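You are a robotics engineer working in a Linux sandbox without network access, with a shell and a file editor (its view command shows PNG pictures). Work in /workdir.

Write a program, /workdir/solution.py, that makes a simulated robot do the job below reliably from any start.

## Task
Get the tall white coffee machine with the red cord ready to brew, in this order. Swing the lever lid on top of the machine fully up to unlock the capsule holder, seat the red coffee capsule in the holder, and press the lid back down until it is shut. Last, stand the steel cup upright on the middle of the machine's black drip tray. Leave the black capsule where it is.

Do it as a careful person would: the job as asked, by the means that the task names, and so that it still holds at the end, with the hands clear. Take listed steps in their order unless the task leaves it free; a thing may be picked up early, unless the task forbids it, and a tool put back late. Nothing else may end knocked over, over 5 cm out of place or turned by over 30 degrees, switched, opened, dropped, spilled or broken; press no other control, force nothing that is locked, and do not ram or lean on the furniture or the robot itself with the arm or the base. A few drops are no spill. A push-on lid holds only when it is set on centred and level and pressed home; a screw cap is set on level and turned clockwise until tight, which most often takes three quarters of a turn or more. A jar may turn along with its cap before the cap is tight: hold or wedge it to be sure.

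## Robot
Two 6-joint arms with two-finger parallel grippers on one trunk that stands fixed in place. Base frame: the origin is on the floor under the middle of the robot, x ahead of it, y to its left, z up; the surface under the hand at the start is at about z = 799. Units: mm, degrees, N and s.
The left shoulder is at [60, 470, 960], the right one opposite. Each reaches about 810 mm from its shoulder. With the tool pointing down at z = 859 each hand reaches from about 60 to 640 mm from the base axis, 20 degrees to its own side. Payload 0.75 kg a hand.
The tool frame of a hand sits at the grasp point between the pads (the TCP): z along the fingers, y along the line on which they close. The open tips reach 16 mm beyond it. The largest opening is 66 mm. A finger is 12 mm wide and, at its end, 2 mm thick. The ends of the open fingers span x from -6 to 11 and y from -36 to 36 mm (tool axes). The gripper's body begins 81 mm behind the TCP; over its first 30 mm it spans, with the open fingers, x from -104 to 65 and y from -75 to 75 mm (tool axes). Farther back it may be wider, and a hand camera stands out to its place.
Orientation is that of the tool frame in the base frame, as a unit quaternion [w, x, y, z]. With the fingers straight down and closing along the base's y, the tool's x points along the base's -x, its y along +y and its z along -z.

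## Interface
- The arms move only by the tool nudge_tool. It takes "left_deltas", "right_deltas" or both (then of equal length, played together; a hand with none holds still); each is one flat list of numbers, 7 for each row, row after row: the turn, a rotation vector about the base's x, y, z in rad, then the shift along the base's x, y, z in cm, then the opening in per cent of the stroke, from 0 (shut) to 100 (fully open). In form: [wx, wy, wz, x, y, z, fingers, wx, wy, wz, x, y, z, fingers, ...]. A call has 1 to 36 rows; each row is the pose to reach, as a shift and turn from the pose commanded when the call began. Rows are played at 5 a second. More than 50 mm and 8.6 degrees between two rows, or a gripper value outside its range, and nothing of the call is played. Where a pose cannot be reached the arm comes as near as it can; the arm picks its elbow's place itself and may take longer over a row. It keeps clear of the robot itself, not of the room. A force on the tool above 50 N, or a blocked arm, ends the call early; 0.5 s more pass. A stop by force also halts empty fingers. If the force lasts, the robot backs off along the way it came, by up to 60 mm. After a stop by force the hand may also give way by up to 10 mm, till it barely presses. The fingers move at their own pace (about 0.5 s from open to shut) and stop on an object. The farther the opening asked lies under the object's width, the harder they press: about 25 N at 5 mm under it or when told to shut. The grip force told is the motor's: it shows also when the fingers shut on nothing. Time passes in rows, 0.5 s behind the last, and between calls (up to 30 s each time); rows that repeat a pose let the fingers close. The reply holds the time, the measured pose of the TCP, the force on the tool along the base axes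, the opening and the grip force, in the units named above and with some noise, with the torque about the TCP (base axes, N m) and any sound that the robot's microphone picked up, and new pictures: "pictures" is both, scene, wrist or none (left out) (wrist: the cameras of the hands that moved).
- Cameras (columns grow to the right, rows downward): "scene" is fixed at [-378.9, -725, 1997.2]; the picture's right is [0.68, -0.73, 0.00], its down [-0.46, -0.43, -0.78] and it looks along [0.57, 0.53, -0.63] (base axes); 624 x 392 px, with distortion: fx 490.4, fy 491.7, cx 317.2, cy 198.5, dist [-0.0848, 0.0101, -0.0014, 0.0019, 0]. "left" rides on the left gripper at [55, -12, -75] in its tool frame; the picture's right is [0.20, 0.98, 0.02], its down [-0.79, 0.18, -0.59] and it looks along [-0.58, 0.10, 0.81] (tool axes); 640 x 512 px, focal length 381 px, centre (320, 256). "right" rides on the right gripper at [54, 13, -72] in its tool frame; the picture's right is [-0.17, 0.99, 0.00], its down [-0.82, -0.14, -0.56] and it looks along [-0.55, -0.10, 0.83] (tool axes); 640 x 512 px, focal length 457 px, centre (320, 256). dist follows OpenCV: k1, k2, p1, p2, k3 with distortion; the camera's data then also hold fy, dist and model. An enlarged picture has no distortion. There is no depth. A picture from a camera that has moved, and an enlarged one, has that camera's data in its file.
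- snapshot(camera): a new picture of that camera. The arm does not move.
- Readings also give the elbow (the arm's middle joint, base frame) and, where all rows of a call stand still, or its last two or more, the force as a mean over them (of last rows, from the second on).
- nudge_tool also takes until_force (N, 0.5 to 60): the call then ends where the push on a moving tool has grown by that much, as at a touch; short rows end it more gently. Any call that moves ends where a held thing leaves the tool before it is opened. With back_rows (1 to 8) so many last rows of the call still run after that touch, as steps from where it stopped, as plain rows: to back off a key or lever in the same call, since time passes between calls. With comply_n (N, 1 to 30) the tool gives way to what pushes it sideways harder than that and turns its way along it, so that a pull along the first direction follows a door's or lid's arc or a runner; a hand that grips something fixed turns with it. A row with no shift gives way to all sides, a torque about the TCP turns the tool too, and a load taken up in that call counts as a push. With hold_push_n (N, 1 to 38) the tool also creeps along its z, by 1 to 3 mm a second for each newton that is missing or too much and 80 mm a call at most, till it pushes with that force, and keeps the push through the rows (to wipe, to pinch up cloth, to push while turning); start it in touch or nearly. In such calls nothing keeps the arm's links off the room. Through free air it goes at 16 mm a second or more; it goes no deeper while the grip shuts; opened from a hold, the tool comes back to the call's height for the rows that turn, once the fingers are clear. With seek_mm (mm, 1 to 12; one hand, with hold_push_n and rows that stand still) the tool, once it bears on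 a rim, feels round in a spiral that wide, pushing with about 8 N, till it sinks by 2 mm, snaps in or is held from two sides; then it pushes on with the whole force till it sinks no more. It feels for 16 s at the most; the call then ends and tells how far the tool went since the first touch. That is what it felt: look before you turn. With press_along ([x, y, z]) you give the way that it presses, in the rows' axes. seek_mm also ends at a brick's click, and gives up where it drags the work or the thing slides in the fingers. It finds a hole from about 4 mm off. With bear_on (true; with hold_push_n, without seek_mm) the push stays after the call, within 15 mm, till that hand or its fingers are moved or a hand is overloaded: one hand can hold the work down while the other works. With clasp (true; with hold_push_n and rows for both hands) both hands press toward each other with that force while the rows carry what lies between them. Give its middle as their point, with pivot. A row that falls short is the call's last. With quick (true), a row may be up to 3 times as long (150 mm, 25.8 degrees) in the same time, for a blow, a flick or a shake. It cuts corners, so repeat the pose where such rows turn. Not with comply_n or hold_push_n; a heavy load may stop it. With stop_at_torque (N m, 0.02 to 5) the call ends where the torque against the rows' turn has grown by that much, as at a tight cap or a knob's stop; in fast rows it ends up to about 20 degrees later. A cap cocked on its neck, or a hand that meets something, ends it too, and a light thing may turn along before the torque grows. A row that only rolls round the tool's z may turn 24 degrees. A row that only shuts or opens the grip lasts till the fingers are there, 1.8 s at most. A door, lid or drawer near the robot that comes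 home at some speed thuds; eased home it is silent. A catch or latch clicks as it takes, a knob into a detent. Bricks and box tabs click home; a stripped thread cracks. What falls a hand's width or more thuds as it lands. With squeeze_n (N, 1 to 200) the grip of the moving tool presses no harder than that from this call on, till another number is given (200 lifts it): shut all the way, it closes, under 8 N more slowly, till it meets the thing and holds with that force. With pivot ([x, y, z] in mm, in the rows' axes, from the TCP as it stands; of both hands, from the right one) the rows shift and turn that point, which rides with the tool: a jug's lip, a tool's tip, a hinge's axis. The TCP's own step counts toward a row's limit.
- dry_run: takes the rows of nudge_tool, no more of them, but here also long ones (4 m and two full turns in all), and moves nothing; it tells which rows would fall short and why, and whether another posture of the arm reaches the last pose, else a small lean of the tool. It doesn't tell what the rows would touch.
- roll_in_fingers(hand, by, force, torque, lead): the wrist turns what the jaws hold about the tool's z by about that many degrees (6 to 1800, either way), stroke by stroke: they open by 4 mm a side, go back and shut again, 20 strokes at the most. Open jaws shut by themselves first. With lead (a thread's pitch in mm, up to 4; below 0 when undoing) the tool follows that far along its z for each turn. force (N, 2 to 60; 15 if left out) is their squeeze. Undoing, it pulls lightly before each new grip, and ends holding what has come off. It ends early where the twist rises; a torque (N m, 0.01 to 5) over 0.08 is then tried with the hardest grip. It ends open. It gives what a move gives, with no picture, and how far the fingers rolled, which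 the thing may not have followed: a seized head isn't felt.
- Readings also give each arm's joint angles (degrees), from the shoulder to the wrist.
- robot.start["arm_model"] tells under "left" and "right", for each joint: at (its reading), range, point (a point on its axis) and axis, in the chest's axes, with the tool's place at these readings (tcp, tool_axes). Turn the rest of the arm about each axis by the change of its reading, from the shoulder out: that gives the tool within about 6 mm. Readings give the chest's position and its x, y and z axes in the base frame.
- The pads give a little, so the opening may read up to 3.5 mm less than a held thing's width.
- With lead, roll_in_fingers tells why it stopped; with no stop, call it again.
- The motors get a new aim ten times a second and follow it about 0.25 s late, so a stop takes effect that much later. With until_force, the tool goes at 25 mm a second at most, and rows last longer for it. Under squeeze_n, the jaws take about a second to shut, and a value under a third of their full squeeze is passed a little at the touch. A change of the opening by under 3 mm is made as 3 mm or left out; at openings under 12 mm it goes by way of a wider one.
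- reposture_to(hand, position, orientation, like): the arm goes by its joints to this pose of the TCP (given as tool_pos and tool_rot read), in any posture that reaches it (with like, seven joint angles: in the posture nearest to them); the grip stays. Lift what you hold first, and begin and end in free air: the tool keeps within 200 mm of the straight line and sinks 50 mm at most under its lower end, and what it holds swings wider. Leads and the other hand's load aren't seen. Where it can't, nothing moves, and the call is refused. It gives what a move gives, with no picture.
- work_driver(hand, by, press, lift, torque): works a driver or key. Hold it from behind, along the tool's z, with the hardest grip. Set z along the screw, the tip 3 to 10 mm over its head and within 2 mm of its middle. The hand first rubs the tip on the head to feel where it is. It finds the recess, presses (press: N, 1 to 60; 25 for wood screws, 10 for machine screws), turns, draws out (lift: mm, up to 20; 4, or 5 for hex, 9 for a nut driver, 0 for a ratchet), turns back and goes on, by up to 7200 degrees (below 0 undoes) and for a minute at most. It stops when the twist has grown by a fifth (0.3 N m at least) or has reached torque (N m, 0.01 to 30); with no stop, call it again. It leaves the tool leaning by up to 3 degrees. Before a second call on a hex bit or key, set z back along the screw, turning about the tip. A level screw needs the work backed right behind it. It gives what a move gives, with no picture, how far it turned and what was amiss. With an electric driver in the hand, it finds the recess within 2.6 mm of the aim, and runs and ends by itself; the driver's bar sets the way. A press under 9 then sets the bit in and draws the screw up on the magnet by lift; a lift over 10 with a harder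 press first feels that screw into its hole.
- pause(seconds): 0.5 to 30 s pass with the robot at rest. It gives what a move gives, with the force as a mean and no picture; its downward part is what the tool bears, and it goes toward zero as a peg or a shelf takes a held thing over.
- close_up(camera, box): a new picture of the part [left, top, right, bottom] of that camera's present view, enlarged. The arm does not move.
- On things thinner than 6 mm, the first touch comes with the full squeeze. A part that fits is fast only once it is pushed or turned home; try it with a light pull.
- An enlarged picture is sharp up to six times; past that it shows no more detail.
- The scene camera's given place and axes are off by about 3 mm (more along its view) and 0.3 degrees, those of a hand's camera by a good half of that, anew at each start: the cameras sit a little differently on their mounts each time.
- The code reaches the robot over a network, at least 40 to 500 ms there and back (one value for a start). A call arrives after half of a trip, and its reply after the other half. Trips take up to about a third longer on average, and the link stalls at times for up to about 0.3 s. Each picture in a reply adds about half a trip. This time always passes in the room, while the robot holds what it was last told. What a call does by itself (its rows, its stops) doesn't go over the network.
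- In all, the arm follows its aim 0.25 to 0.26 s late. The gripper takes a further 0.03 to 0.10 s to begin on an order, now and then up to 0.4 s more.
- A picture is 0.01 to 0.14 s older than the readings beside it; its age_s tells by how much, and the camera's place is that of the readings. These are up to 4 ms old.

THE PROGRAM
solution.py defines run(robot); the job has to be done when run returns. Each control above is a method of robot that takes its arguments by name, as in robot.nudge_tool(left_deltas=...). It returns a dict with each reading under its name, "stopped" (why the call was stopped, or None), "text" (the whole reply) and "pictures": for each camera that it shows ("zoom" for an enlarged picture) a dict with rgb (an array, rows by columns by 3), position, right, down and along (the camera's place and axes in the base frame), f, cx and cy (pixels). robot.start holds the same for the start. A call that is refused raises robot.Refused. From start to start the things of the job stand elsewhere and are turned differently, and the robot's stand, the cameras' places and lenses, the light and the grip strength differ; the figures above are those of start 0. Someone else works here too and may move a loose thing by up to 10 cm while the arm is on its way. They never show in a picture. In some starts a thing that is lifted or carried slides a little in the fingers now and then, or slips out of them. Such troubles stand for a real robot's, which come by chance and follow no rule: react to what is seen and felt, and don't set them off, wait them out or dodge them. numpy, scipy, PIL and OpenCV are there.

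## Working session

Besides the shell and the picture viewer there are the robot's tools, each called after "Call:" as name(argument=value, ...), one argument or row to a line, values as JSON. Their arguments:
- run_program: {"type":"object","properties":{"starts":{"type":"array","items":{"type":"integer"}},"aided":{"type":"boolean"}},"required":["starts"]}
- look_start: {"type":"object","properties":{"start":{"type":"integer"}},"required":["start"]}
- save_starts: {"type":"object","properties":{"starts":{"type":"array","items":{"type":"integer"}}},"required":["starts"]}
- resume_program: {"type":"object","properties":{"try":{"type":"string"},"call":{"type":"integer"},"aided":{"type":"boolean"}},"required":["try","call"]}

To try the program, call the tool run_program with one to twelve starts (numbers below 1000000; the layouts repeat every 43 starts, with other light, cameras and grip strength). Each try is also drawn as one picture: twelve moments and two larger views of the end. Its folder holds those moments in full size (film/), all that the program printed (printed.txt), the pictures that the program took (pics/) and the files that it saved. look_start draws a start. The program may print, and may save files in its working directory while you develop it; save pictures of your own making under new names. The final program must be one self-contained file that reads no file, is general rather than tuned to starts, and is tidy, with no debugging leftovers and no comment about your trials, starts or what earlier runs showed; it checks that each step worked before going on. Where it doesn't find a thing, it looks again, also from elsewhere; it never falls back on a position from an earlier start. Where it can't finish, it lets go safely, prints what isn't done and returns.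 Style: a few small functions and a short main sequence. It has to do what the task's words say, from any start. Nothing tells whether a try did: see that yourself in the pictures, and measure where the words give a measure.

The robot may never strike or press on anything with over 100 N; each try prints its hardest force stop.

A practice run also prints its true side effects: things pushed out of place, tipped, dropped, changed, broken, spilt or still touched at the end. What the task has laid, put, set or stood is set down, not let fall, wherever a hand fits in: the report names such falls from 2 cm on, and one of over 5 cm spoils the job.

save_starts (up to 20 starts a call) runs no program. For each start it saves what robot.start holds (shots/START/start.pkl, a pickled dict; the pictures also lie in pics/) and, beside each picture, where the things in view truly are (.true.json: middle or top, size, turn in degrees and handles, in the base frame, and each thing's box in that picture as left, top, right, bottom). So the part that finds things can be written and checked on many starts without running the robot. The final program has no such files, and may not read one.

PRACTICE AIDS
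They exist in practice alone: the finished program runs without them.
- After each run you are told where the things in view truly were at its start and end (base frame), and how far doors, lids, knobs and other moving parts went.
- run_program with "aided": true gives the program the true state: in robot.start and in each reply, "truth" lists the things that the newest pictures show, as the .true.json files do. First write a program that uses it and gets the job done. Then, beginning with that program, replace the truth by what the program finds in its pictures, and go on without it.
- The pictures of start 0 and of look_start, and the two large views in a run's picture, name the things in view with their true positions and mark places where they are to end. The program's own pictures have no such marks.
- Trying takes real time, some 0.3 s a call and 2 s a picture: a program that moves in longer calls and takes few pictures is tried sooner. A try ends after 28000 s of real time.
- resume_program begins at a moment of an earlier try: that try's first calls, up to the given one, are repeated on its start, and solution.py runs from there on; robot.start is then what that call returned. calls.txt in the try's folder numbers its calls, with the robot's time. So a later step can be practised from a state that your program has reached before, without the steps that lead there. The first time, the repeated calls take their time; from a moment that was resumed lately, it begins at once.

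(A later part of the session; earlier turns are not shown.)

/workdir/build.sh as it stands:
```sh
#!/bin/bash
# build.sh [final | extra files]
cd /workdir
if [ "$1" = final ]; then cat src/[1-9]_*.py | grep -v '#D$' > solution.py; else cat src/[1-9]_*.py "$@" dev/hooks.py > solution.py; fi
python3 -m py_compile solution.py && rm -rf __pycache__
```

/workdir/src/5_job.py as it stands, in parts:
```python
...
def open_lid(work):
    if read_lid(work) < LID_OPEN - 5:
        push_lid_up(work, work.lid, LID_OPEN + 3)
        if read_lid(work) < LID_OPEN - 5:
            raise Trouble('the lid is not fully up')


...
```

Call:
run_program(
  starts=[418,419,420,421,422,423,424,425,426,427,428,429],
)

```text
start 418: the program ran to its end; ended at 245 s after 131 calls; force stops 0; side effects: none; picture: runs/053_start418/film.png
truly, at the start (base frame, mm): capsule lid middle [398.0, -825.0, 1151.0], turned to -0.0 degrees (shut 0.0, open 100.0); coffee capsule middle [583.0, -386.0, 820.0], turned -47.0 degrees; steel cup middle [730.0, -280.0, 844.0], turned -46.0 degrees; coffee machine drip tray top [372.0, -807.0, 874.0], turned -125.0 degrees; long coffee key middle [329.0, -799.0, 1050.0], slid to -0.0 (shut 0.0, open 2.0); espresso key middle [349.0, -770.0, 1050.0], slid to -0.0 (shut 0.0, open 2.0); capsule coffee machine middle [435.0, -851.0, 969.0], turned -125.0 degrees
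truly, at the end (base frame, mm): capsule lid middle [399.0, -825.0, 1151.0], turned to -0.0 degrees (shut 0.0, open 100.0); coffee capsule middle [394.0, -822.0, 1125.0], turned -122.0 degrees; steel cup middle [373.0, -807.0, 911.0], turned -64.0 degrees; coffee machine drip tray top [372.0, -807.0, 874.0], turned -125.0 degrees; capsule coffee machine middle [436.0, -851.0, 969.0], turned -125.0 degrees
truly, parts that move: capsule lid turns from 0 (shut) to 100 (open) degrees: -0 at the start, -0 to 100 on the way, -0 at the end; long coffee key slides from 0 (shut) to 2 (open) mm: -0 at the start, -0 to -0 on the way, -0 at the end; espresso key slides from 0 (shut) to 2 (open) mm: -0 at the start, -0 to -0 on the way, -0 at the end; humidifier mist dial turns from 0 (shut) to 120 (open) degrees: 0 at the start, 0 to 0 on the way, 0 at the end; long counter near door turns from 0 (shut) to 100 (open) degrees: 0 at the start, 0 to 0 on the way, 0 at the end
The machine is ready to brew.

start 419: the program ran to its end; ended at 361 s after 183 calls; force stops 0; side effects: none; picture: runs/053_start419/film.png
truly, at the start (base frame, mm): capsule lid middle [542.0, -260.0, 1152.0], turned to -0.0 degrees (shut 0.0, open 100.0); coffee capsule middle [368.0, 296.0, 822.0], turned 110.0 degrees; steel cup middle [516.0, 340.0, 851.0], turned -64.0 degrees; coffee machine drip tray top [510.0, -263.0, 875.0], turned -85.0 degrees; long coffee key middle [472.0, -285.0, 1051.0], slid to -0.0 (shut 0.0, open 2.0); espresso key middle [468.0, -249.0, 1051.0], slid to -0.0 (shut 0.0, open 2.0); television power key middle [588.0, -653.0, 1073.0], slid to -0.0 (shut 0.0, open 2.0); capsule coffee machine middle [587.0, -256.0, 970.0], turned -85.0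 degrees; humidifier mist dial middle [598.0, 521.0, 850.0], turned to 0.0 degrees (shut 0.0, open 120.0); humidifier tank middle [684.0, 572.0, 963.0], turned -93.0 degrees
truly, at the end (base frame, mm): capsule lid middle [542.0, -260.0, 1152.0], turned to -0.0 degrees (shut 0.0, open 100.0); steel cup middle [508.0, -263.0, 918.0], turned -97.0 degrees; long coffee key middle [472.0, -285.0, 1051.0], slid to -0.0 (shut 0.0, open 2.0); espresso key middle [469.0, -249.0, 1051.0], slid to -0.0 (shut 0.0, open 2.0); long spoon middle [327.0, 850.0, 810.0], turned 177.0 degrees; humidifier mist dial middle [598.0, 521.0, 850.0], turned to 0.0 degrees (shut 0.0, open 120.0); television power key middle [588.0, -653.0, 1073.0], slid to -0.0 (shut 0.0, open 2.0); capsule coffee machine middle [587.0, -256.0, 970.0], turned -85.0 degrees
truly, parts that move: capsule lid turns from 0 (shut) to 100 (open) degrees: -0 at the start, -0 to 100 on the way, -0 at the end; long coffee key slides from 0 (shut) to 2 (open) mm: -0 at the start, -0 to -0 on the way, -0 at the end; espresso key slides from 0 (shut) to 2 (open) mm: -0 at the start, -0 to -0 on the way, -0 at the end; television power key slides from 0 (shut) to 2 (open) mm: -0 at the start, -0 to -0 on the way, -0 at the end; humidifier mist dial turns from 0 (shut) to 120 (open) degrees: 0 at the start, 0 to 0 on the way, 0 at the end; long counter near door turns from 0 (shut) to 100 (open) degrees: 0 at the start, 0 to 0 on the way, 0 at the end; long counter far door turns from 0 (shut) to 100 (open) degrees: 0 at the start, 0 to 0 on the way, 0 at the end
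The machine is ready to brew.

start 420: the program ran to its end; ended at 307 s after 184 calls; force stops 0; side effects: none; picture: runs/053_start420/film.png
truly, at the start (base frame, mm): capsule lid middle [559.0, -222.0, 1139.0], turned to -0.0 degrees (shut 0.0, open 100.0); coffee capsule middle [357.0, 288.0, 808.0], turned 81.0 degrees; capsule holder top [554.0, -223.0, 1099.0], turned -84.0 degrees; steel cup middle [547.0, 337.0, 837.0], turned 27.0 degrees; coffee machine drip tray top [528.0, -226.0, 861.0], turned -84.0 degrees; television power key middle [609.0, -616.0, 1060.0], slid to -0.0 (shut 0.0, open 2.0); capsule coffee machine middle [604.0, -218.0, 957.0], turned -84.0 degrees
truly, at the end (base frame, mm): capsule lid middle [559.0, -222.0, 1139.0], turned to -0.0 degrees (shut 0.0, open 100.0); capsule holder top [554.0, -223.0, 1099.0], turned -84.0 degrees; steel cup middle [526.0, -223.0, 904.0], turned 12.0 degrees; coffee machine drip tray top [528.0, -226.0, 861.0], turned -84.0 degrees
truly, parts that move: capsule lid turns from 0 (shut) to 100 (open) degrees: -0 at the start, -0 to 100 on the way, -0 at the end; television power key slides from 0 (shut) to 2 (open) mm: -0 at the start, -0 to -0 on the way, -0 at the end; espresso key slides from 0 (shut) to 2 (open) mm: -0 at the start, -0 to -0 on the way, -0 at the end; long coffee key slides from 0 (shut) to 2 (open) mm: -0 at the start, -0 to -0 on the way, -0 at the end; humidifier mist dial turns from 0 (shut) to 120 (open) degrees: 0 at the start, 0 to 0 on the way, 0 at the end
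The machine is ready to brew.

start 421: the program ran to its end; ended at 331 s after 187 calls; force stops 0; side effects: none; picture: runs/053_start421/film.png
truly, at the start (base frame, mm): capsule lid middle [565.0, -267.0, 1145.0], turned to -0.0 degrees (shut 0.0, open 100.0); coffee capsule middle [408.0, 293.0, 815.0], turned -83.0 degrees; steel cup middle [390.0, 392.0, 839.0], turned -113.0 degrees; coffee machine drip tray top [535.0, -274.0, 868.0], turned -79.0 degrees; long coffee key middle [498.0, -299.0, 1044.0], slid to -0.0 (shut 0.0, open 2.0); espresso key middle [491.0, -264.0, 1044.0], slid to -0.0 (shut 0.0, open 2.0); humidifier mist dial middle [547.0, 515.0, 843.0], turned to 0.0 degrees (shut 0.0, open 120.0); humidifier tank middle [628.0, 574.0, 956.0], turned -87.0 degrees; television power key middle [650.0, -655.0, 1066.0], slid to -0.0 (shut 0.0, open 2.0); capsule coffee machine middle [610.0, -259.0, 963.0], turned -79.0 degrees
truly, at the end (base frame, mm): capsule lid middle [565.0, -266.0, 1145.0], turned to -0.0 degrees (shut 0.0, open 100.0); coffee capsule middle [563.0, -267.0, 1120.0], turned -157.0 degrees; steel cup middle [532.0, -271.0, 906.0], turned -133.0 degrees; long coffee key middle [498.0, -298.0, 1044.0], slid to -0.0 (shut 0.0, open 2.0); long spoon middle [246.0, 816.0, 803.0], turned -177.0 degrees; espresso key middle [491.0, -262.0, 1044.0], slid to -0.0 (shut 0.0, open 2.0); humidifier mist dial middle [547.0, 515.0, 843.0], turned to 0.0 degrees (shut 0.0, open 120.0)
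truly, parts that move: capsule lid turns from 0 (shut) to 100 (open) degrees: -0 at the start, -0 to 100 on the way, -0 at the end; long coffee key slides from 0 (shut) to 2 (open) mm: -0 at the start, -0 to -0 on the way, -0 at the end; espresso key slides from 0 (shut) to 2 (open) mm: -0 at the start, -0 to -0 on the way, -0 at the end; humidifier mist dial turns from 0 (shut) to 120 (open) degrees: 0 at the start, 0 to 0 on the way, 0 at the end; television power key slides from 0 (shut) to 2 (open) mm: -0 at the start, -0 to -0 on the way, -0 at the end; long counter near door turns from 0 (shut) to 100 (open) degrees: 0 at the start, 0 to 0 on the way, 0 at the end; long counter far door turns from 0 (shut) to 100 (open) degrees: 0 at the start, 0 to 0 on the way, 0 at the end; toaster lever slides from 0 (shut) to 76 (open) mm: -0 at the start, -0 to -0 on the way, -0 at the end
The machine is ready to brew.

start 422: the program ran to its end; ended at 347 s after 188 calls; force stops 0; side effects: none; picture: runs/053_start422/film.png
truly, at the start (base frame, mm): capsule lid middle [524.0, -280.0, 1151.0], turned to -0.0 degrees (shut 0.0, open 100.0); coffee capsule middle [389.0, 188.0, 821.0], turned -132.0 degrees; steel cup middle [457.0, 304.0, 849.0], turned 53.0 degrees; coffee machine drip tray top [492.0, -282.0, 874.0], turned -87.0 degrees; long coffee key middle [453.0, -302.0, 1050.0], slid to -0.0 (shut 0.0, open 2.0); espresso key middle [451.0, -266.0, 1050.0], slid to -0.0 (shut 0.0, open 2.0); television power key middle [555.0, -675.0, 1072.0], slid to -0.0 (shut 0.0, open 2.0); capsule coffee machine middle [569.0, -278.0, 970.0], turned -87.0 degrees; humidifier mist dial middle [610.0, 498.0, 849.0], turned to 0.0 degrees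 (shut 0.0, open 120.0)
truly, at the end (base frame, mm): capsule lid middle [524.0, -279.0, 1151.0], turned to -0.0 degrees (shut 0.0, open 100.0); coffee capsule middle [519.0, -282.0, 1126.0], turned 174.0 degrees; steel cup middle [491.0, -277.0, 916.0], turned 49.0 degrees; long coffee key middle [453.0, -301.0, 1050.0], slid to -0.0 (shut 0.0, open 2.0); espresso key middle [451.0, -265.0, 1050.0], slid to -0.0 (shut 0.0, open 2.0); long spoon middle [351.0, 837.0, 809.0], turned 175.0 degrees; capsule coffee machine middle [569.0, -277.0, 970.0], turned -87.0 degrees; television power key middle [555.0, -675.0, 1072.0], slid to -0.0 (shut 0.0, open 2.0); humidifier mist dial middle [610.0, 498.0, 849.0], turned to 0.0 degrees (shut 0.0, open 120.0)
truly, parts that move: capsule lid turns from 0 (shut) to 100 (open) degrees: -0 at the start, -0 to 100 on the way, -0 at the end; long coffee key slides from 0 (shut) to 2 (open) mm: -0 at the start, -0 to -0 on the way, -0 at the end; espresso key slides from 0 (shut) to 2 (open) mm: -0 at the start, -0 to -0 on the way, -0 at the end; television power key slides from 0 (shut) to 2 (open) mm: -0 at the start, -0 to -0 on the way, -0 at the end; humidifier mist dial turns from 0 (shut) to 120 (open) degrees: 0 at the start, 0 to 0 on the way, 0 at the end; long counter near door turns from 0 (shut) to 100 (open) degrees: 0 at the start, 0 to 0 on the way, 0 at the end; long counter far door turns from 0 (shut) to 100 (open) degrees: 0 at the start, 0 to 0 on the way, 0 at the end
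The machine is ready to brew.

start 423: the program ran to its end; ended at 380 s after 197 calls; force stops 0; side effects: none; picture: runs/053_start423/film.png
truly, at the start (base frame, mm): capsule lid middle [554.0, -324.0, 1145.0], turned to -0.0 degrees (shut 0.0, open 100.0); coffee capsule middle [520.0, 159.0, 815.0], turned 38.0 degrees; steel cup middle [376.0, 328.0, 842.0], turned 13.0 degrees; coffee machine drip tray top [523.0, -326.0, 868.0], turned -86.0 degrees; capsule coffee machine middle [600.0, -321.0, 963.0], turned -86.0 degrees; television power key middle [592.0, -719.0, 1066.0], slid to -0.0 (shut 0.0, open 2.0)
truly, at the end (base frame, mm): capsule lid middle [554.0, -324.0, 1145.0], turned to -0.0 degrees (shut 0.0, open 100.0); steel cup middle [524.0, -319.0, 909.0], turned -1.0 degrees; capsule coffee machine middle [600.0, -321.0, 963.0], turned -86.0 degrees
truly, parts that move: capsule lid turns from 0 (shut) to 100 (open) degrees: -0 at the start, -0 to 100 on the way, -0 at the end; television power key slides from 0 (shut) to 2 (open) mm: -0 at the start, -0 to -0 on the way, -0 at the end; espresso key slides from 0 (shut) to 2 (open) mm: -0 at the start, -0 to -0 on the way, -0 at the end; long coffee key slides from 0 (shut) to 2 (open) mm: -0 at the start, -0 to -0 on the way, -0 at the end; humidifier mist dial turns from 0 (shut) to 120 (open) degrees: 0 at the start, 0 to 0 on the way, 0 at the end
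Trying to stand the cup on the tray: the steel cup does not stand where it was expected
The machine is ready to brew.

start 424: the program ran to its end; ended at 225 s after 131 calls; force stops 0; side effects: none; picture: runs/053_start424/film.png
truly, at the start (base frame, mm): capsule lid middle [428.0, -799.0, 1148.0], turned to -0.0 degrees (shut 0.0, open 100.0); coffee capsule middle [673.0, -399.0, 818.0], turned -174.0 degrees; capsule holder top [424.0, -797.0, 1109.0], turned -124.0 degrees; steel cup middle [645.0, -252.0, 842.0], turned 175.0 degrees; coffee machine drip tray top [402.0, -782.0, 871.0], turned -124.0 degrees; long coffee key middle [358.0, -774.0, 1047.0], slid to -0.0 (shut 0.0, open 2.0); espresso key middle [378.0, -744.0, 1047.0], slid to -0.0 (shut 0.0, open 2.0); capsule coffee machine middle [465.0, -825.0, 967.0], turned -124.0 degrees
truly, at the end (base frame, mm): capsule lid middle [428.0, -799.0, 1148.0], turned to -0.0 degrees (shut 0.0, open 100.0); coffee capsule middle [426.0, -800.0, 1123.0], turned 145.0 degrees; capsule holder top [424.0, -797.0, 1109.0], turned -124.0 degrees; steel cup middle [402.0, -782.0, 909.0], turned 113.0 degrees; coffee machine drip tray top [401.0, -782.0, 871.0], turned -124.0 degrees; capsule coffee machine middle [465.0, -825.0, 967.0], turned -124.0 degrees
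truly, parts that move: capsule lid turns from 0 (shut) to 100 (open) degrees: -0 at the start, -0 to 99 on the way, -0 at the end; long coffee key slides from 0 (shut) to 2 (open) mm: -0 at the start, -0 to -0 on the way, -0 at the end; espresso key slides from 0 (shut) to 2 (open) mm: -0 at the start, -0 to -0 on the way, -0 at the end; humidifier mist dial turns from 0 (shut) to 120 (open) degrees: 0 at the start, 0 to 0 on the way, 0 at the end; long counter near door turns from 0 (shut) to 100 (open) degrees: 0 at the start, 0 to 0 on the way, 0 at the end
The machine is ready to brew.

start 425: the program ran to its end; ended at 374 s after 200 calls; force stops 0; side effects: none; picture: runs/053_start425/film.png
truly, at the start (base frame, mm): capsule lid middle [561.0, -318.0, 1147.0], turned to -0.0 degrees (shut 0.0, open 100.0); coffee capsule middle [351.0, 194.0, 816.0], turned 169.0 degrees; steel cup middle [530.0, 205.0, 843.0], turned -86.0 degrees; coffee machine drip tray top [529.0, -322.0, 869.0], turned -85.0 degrees; capsule coffee machine middle [606.0, -315.0, 965.0], turned -85.0 degrees; humidifier mist dial middle [621.0, 462.0, 844.0], turned to 0.0 degrees (shut 0.0, open 120.0)
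truly, at the end (base frame, mm): capsule lid middle [561.0, -318.0, 1147.0], turned to -0.0 degrees (shut 0.0, open 100.0); steel cup middle [533.0, -317.0, 910.0], turned -84.0 degrees; capsule coffee machine middle [606.0, -315.0, 965.0], turned -85.0 degrees
truly, parts that move: capsule lid turns from 0 (shut) to 100 (open) degrees: -0 at the start, -0 to 100 on the way, -0 at the end; humidifier mist dial turns from 0 (shut) to 120 (open) degrees: 0 at the start, 0 to 0 on the way, 0 at the end; espresso key slides from 0 (shut) to 2 (open) mm: -0 at the start, -0 to -0 on the way, -0 at the end; long coffee key slides from 0 (shut) to 2 (open) mm: -0 at the start, -0 to -0 on the way, -0 at the end; long counter near door turns from 0 (shut) to 100 (open) degrees: 0 at the start, 0 to 0 on the way, 0 at the end; long counter far door turns from 0 (shut) to 100 (open) degrees: 0 at the start, 0 to 0 on the way, 0 at the end
Trying to stand the cup on the tray: the steel cup does not stand where it was expected
The machine is ready to brew.

start 426: the program ran to its end; ended at 247 s after 130 calls; force stops 0; side effects: none; picture: runs/053_start426/film.png
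truly, at the start (base frame, mm): capsule lid middle [439.0, -768.0, 1147.0], turned to -0.0 degrees (shut 0.0, open 100.0); coffee capsule middle [599.0, -292.0, 816.0], turned -4.0 degrees; capsule holder top [435.0, -766.0, 1108.0], turned -120.0 degrees; steel cup middle [724.0, -196.0, 840.0], turned -177.0 degrees; coffee machine drip tray top [412.0, -753.0, 870.0], turned -120.0 degrees; long coffee key middle [368.0, -748.0, 1046.0], slid to -0.0 (shut 0.0, open 2.0); espresso key middle [386.0, -717.0, 1046.0], slid to -0.0 (shut 0.0, open 2.0); capsule coffee machine middle [478.0, -791.0, 965.0], turned -120.0 degrees
truly, at the end (base frame, mm): capsule lid middle [439.0, -768.0, 1147.0], turned to -0.0 degrees (shut 0.0, open 100.0); coffee capsule middle [434.0, -766.0, 1121.0], turned -67.0 degrees; capsule holder top [435.0, -766.0, 1108.0], turned -120.0 degrees; steel cup middle [412.0, -751.0, 907.0], turned 141.0 degrees; coffee machine drip tray top [412.0, -752.0, 870.0], turned -120.0 degrees; capsule coffee machine middle [478.0, -791.0, 965.0], turned -120.0 degrees
truly, parts that move: capsule lid turns from 0 (shut) to 100 (open) degrees: -0 at the start, -0 to 100 on the way, -0 at the end; long coffee key slides from 0 (shut) to 2 (open) mm: -0 at the start, -0 to -0 on the way, -0 at the end; espresso key slides from 0 (shut) to 2 (open) mm: -0 at the start, -0 to -0 on the way, -0 at the end; humidifier mist dial turns from 0 (shut) to 120 (open) degrees: 0 at the start, 0 to 0 on the way, 0 at the end; long counter near door turns from 0 (shut) to 100 (open) degrees: 0 at the start, 0 to 0 on the way, 0 at the end; long counter far door turns from 0 (shut) to 100 (open) degrees: 0 at the start, 0 to 0 on the way, 0 at the end
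The machine is ready to brew.

start 427: the program ran to its end; ended at 306 s after 178 calls; force stops 0; side effects: none; picture: runs/053_start427/film.png
truly, at the start (base frame, mm): capsule lid middle [568.0, -333.0, 1146.0], turned to -0.0 degrees (shut 0.0, open 100.0); coffee capsule middle [361.0, 174.0, 816.0], turned -37.0 degrees; capsule holder top [564.0, -334.0, 1107.0], turned -85.0 degrees; steel cup middle [448.0, 388.0, 842.0], turned -152.0 degrees; coffee machine drip tray top [537.0, -336.0, 869.0], turned -85.0 degrees; long coffee key middle [498.0, -358.0, 1045.0], slid to -0.0 (shut 0.0, open 2.0); capsule coffee machine middle [613.0, -330.0, 964.0], turned -85.0 degrees; long spoon middle [361.0, 778.0, 804.0], turned 177.0 degrees
truly, at the end (base frame, mm): capsule lid middle [568.0, -333.0, 1146.0], turned to -0.0 degrees (shut 0.0, open 100.0); capsule holder top [564.0, -334.0, 1107.0], turned -85.0 degrees; steel cup middle [533.0, -336.0, 909.0], turned -178.0 degrees; coffee machine drip tray top [537.0, -337.0, 869.0], turned -85.0 degrees; long coffee key middle [498.0, -358.0, 1045.0], slid to -0.0 (shut 0.0, open 2.0); capsule coffee machine middle [614.0, -330.0, 964.0], turned -85.0 degrees
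truly, parts that move: capsule lid turns from 0 (shut) to 100 (open) degrees: -0 at the start, -0 to 100 on the way, -0 at the end; long coffee key slides from 0 (shut) to 2 (open) mm: -0 at the start, -0 to -0 on the way, -0 at the end; espresso key slides from 0 (shut) to 2 (open) mm: -0 at the start, -0 to -0 on the way, -0 at the end; humidifier mist dial turns from 0 (shut) to 120 (open) degrees: 0 at the start, 0 to 0 on the way, 0 at the end; long counter near door turns from 0 (shut) to 100 (open) degrees: 0 at the start, 0 to 0 on the way, 0 at the end; long counter far door turns from 0 (shut) to 100 (open) degrees: 0 at the start, 0 to 0 on the way, 0 at the end
The machine is ready to brew.

start 428: the program ran to its end; ended at 331 s after 169 calls; force stops 0; side effects: none; picture: runs/053_start428/film.png
truly, at the start (base frame, mm): capsule lid middle [471.0, -782.0, 1138.0], turned to -0.0 degrees (shut 0.0, open 100.0); coffee capsule middle [730.0, -304.0, 808.0], turned -58.0 degrees; steel cup middle [828.0, -182.0, 837.0], turned 159.0 degrees; coffee machine drip tray top [444.0, -767.0, 861.0], turned -120.0 degrees; long coffee key middle [400.0, -762.0, 1037.0], slid to -0.0 (shut 0.0, open 2.0); espresso key middle [418.0, -731.0, 1037.0], slid to -0.0 (shut 0.0, open 2.0); capsule coffee machine middle [510.0, -805.0, 956.0], turned -120.0 degrees
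truly, at the end (base frame, mm): capsule lid middle [470.0, -782.0, 1138.0], turned to -0.0 degrees (shut 0.0, open 100.0); coffee capsule middle [467.0, -777.0, 1113.0], turned -109.0 degrees; steel cup middle [442.0, -767.0, 904.0], turned 93.0 degrees; coffee machine drip tray top [443.0, -767.0, 861.0], turned -121.0 degrees; espresso key middle [417.0, -731.0, 1037.0], slid to -0.0 (shut 0.0, open 2.0)
truly, parts that move: capsule lid turns from 0 (shut) to 100 (open) degrees: -0 at the start, -0 to 100 on the way, -0 at the end; long coffee key slides from 0 (shut) to 2 (open) mm: -0 at the start, -0 to -0 on the way, -0 at the end; espresso key slides from 0 (shut) to 2 (open) mm: -0 at the start, -0 to -0 on the way, -0 at the end; humidifier mist dial turns from 0 (shut) to 120 (open) degrees: 0 at the start, 0 to 0 on the way, 0 at the end; long counter near door turns from 0 (shut) to 100 (open) degrees: 0 at the start, 0 to 0 on the way, 0 at the end; long counter far door turns from 0 (shut) to 100 (open) degrees: 0 at the start, 0 to 0 on the way, 0 at the end
The machine is ready to brew.

start 429: the program ran to its end; ended at 269 s after 161 calls; force stops 0; side effects: none; picture: runs/053_start429/film.png
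truly, at the start (base frame, mm): capsule lid middle [425.0, -787.0, 1138.0], turned to -0.0 degrees (shut 0.0, open 100.0); coffee capsule middle [650.0, -256.0, 808.0], turned -51.0 degrees; steel cup middle [602.0, -325.0, 833.0], turned -152.0 degrees; coffee machine drip tray top [398.0, -771.0, 861.0], turned -123.0 degrees; long coffee key middle [354.0, -764.0, 1037.0], slid to -0.0 (shut 0.0, open 2.0); espresso key middle [374.0, -734.0, 1037.0], slid to -0.0 (shut 0.0, open 2.0); capsule coffee machine middle [463.0, -812.0, 956.0], turned -123.0 degrees
truly, at the end (base frame, mm): capsule lid middle [425.0, -788.0, 1138.0], turned to -0.0 degrees (shut 0.0, open 100.0); steel cup middle [395.0, -768.0, 900.0], turned -179.0 degrees; coffee machine drip tray top [398.0, -771.0, 861.0], turned -122.0 degrees; capsule coffee machine middle [463.0, -813.0, 956.0], turned -122.0 degrees
truly, parts that move: capsule lid turns from 0 (shut) to 100 (open) degrees: -0 at the start, -0 to 100 on the way, -0 at the end; long coffee key slides from 0 (shut) to 2 (open) mm: -0 at the start, -0 to -0 on the way, -0 at the end; espresso key slides from 0 (shut) to 2 (open) mm: -0 at the start, -0 to -0 on the way, -0 at the end; humidifier mist dial turns from 0 (shut) to 120 (open) degrees: 0 at the start, 0 to 0 on the way, 0 at the end; long counter near door turns from 0 (shut) to 100 (open) degrees: 0 at the start, 0 to 0 on the way, 0 at the end
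The machine is ready to brew.
```

```bash
cd /workdir && ls runs/053_start419/pics | head -50 | tr '\n' ' '; cat > dev/holderpics.py <<'E'
import sys,glob,json,cv2,numpy as np
tiles=[]
for d in sys.argv[2:]:
    best=None
    for f in sorted(glob.glob(d+'/pics/*right*.png')+glob.glob(d+'/pics/*right*.jpg')):
        im=cv2.imread(f); c=im[200:320,250:400].astype(int)
        red=((c[...,2]>1.8*c[...,1])&(c[...,2]>50)&(c[...,0]>0.7*c[...,1])).mean()
        if red>0.08: best=f
    im=cv2.imread(best)[100:420,140:500].copy(); cv2.putText(im,d[-3:]+' '+best.split('/')[-1][:3],(4,20),0,.6,(0,255,255),2); tiles.append(cv2.resize(im,(270,240)))
while len(tiles)%6: tiles.append(tiles[0]*0)
cv2.imwrite(sys.argv[1],np.vstack([np.hstack(tiles[i:i+6]) for i in range(0,len(tiles),6)]))
E
python3 dev/holderpics.py dev/holders053.png runs/053_*; for d in runs/04[13]_*; do echo -n "${d: -3} "; grep -A4 -m1 'fingers 0' $d/log.txt | grep -E 'mv r (2[5-9]|3[0-9]|4[0-9]) ' | head -1 | sed 's/.* e /e /;s/q \[[^]]*\]//'; echo; done | grep .
```

```text
000_left.json 000_left.png 000_right.json 000_right.png 000_scene.json 000_scene.png 004_scene.json 004_scene.png 005_zoom.json 005_zoom.png 006_scene.json 006_scene.png 007_zoom.json 007_zoom.png 008_scene.json 008_scene.png 009_zoom.json 009_zoom.png 010_scene.json 010_scene.png 011_zoom.json 011_zoom.png 015_right.json 015_right.png 019_right.json 019_right.png 023_right.json 023_right.png 028_right.json 028_right.png 038_right.json 038_right.png 043_left.json 043_left.png 047_left.json 047_left.png 055_left.json 055_left.png 059_left.json 059_left.png 076_right.json 076_right.png 079_right.json 079_right.png 087_right.json 087_right.png 092_right.json 092_right.png 101_right.json 101_right.png 363 e [-1.1 -0 1.2]  F [-16 -4 -7] 0.0
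368 e [-2 -0.1 3 ]  F [-27 -12 -14] 0.0
369 e [-1.4 0.1 1.2]  F [-15 18 -10] 0.0
370 e [-2 0.4 1.3]  F [-27 -11 -14] 0.0
371 e [-2.1 0.1 2.8]  F [-25 -14 -12] 0.0
372 e [-0.7 0.4 1 ]  F [-25 -15 -14] 0.0
373 e [-1.7 -0.6 2.5]  F [-32 -6 -17] 0.0
374 e [-2.1 0.6 4.2]  F [-29 -8 -13] 0.0
375 e [-0.4 0.6 1.5]  F [-10 12 -8] 0.0
376 e [-1.2 0.6 1 ]  F [-25 -11 -11] 0.0
377 e [-1.1 1.1 1.5]  F [-26 -16 -12] 0.0
378 e [-2.4 0.1 1 ]  F [-29 -12 -14] 0.0
379 e [-0.5 0.2 -0.3]  F [-24 -10 -13] 0.0
380 e [-2.1 0.2 1.9]  F [-25 -6 -10] 0.0
381 e [-1.3 2.1 1.8]  F [-17 18 -11] 0.0
382 e [-1.8 -0.3 2.8]  F [-24 -8 -10] 0.0
383 e [-1.6 1.2 1.6]  F [-18 15 -11] 0.0
384 e [-2.5 0.9 3.8]  F [-26 -7 -10] 0.0
386 e [-0.6 0.2 1.6]  F [-16 16 -12] 0.0
387 e [-2.1 1.1 1.5]  F [-26 -15 -14] 0.0
388 e [-0.1 0.8 0.6]  F [-20 -7 -9] 0.0
389 e [-1.2 1.2 1.9]  F [-22 -9 -10] 0.0
390 e [-1.1 -0.2 3 ]  F [-31 -5 -15] 0.0
391 e [-0.4 1.3 2 ]  F [-31 -5 -16] 0.0
```

View /workdir/dev/holders053.png

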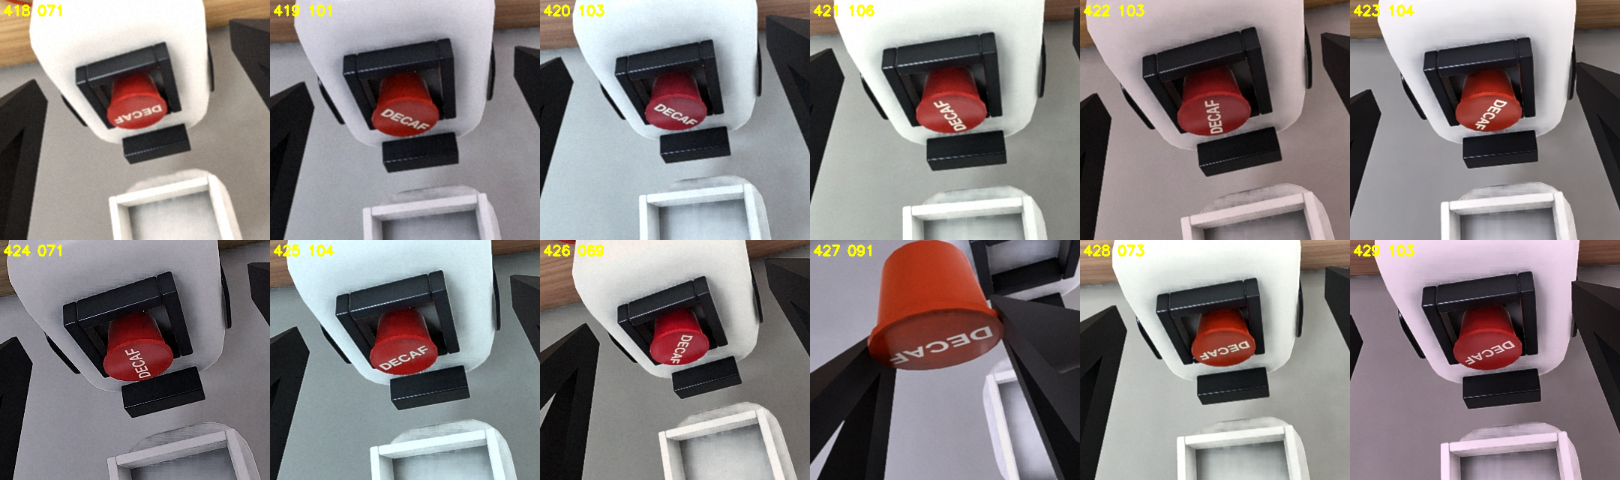

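```bash
cd /workdir && sed -i 's/push_lid_up(work, work.lid, LID_OPEN + 3)/push_lid_up(work, work.lid, LID_OPEN + 4)/' src/5_job.py && ./build.sh final && md5sum solution.py && sed -i 's/&(c\[...,0\]>0.7\*c\[...,1\])//;s/1.8\*c/2.0*c/' dev/holderpics.py && ls runs/053_start427/pics | grep -E '^(09|10).*png' | tr '\n' ' '; python3 dev/holderpics.py dev/holders053b.png runs/053_start427; python3 -c "
import cv2; im=cv2.imread('dev/holders053b.png'); cv2.imwrite('dev/holders053c.png', im[:,:270])"
```

```text
3bbf3a7c39c823f62ce50785b15c40df  solution.py
091_right.png 101_right.png 104_right.png 109_right.png 
```

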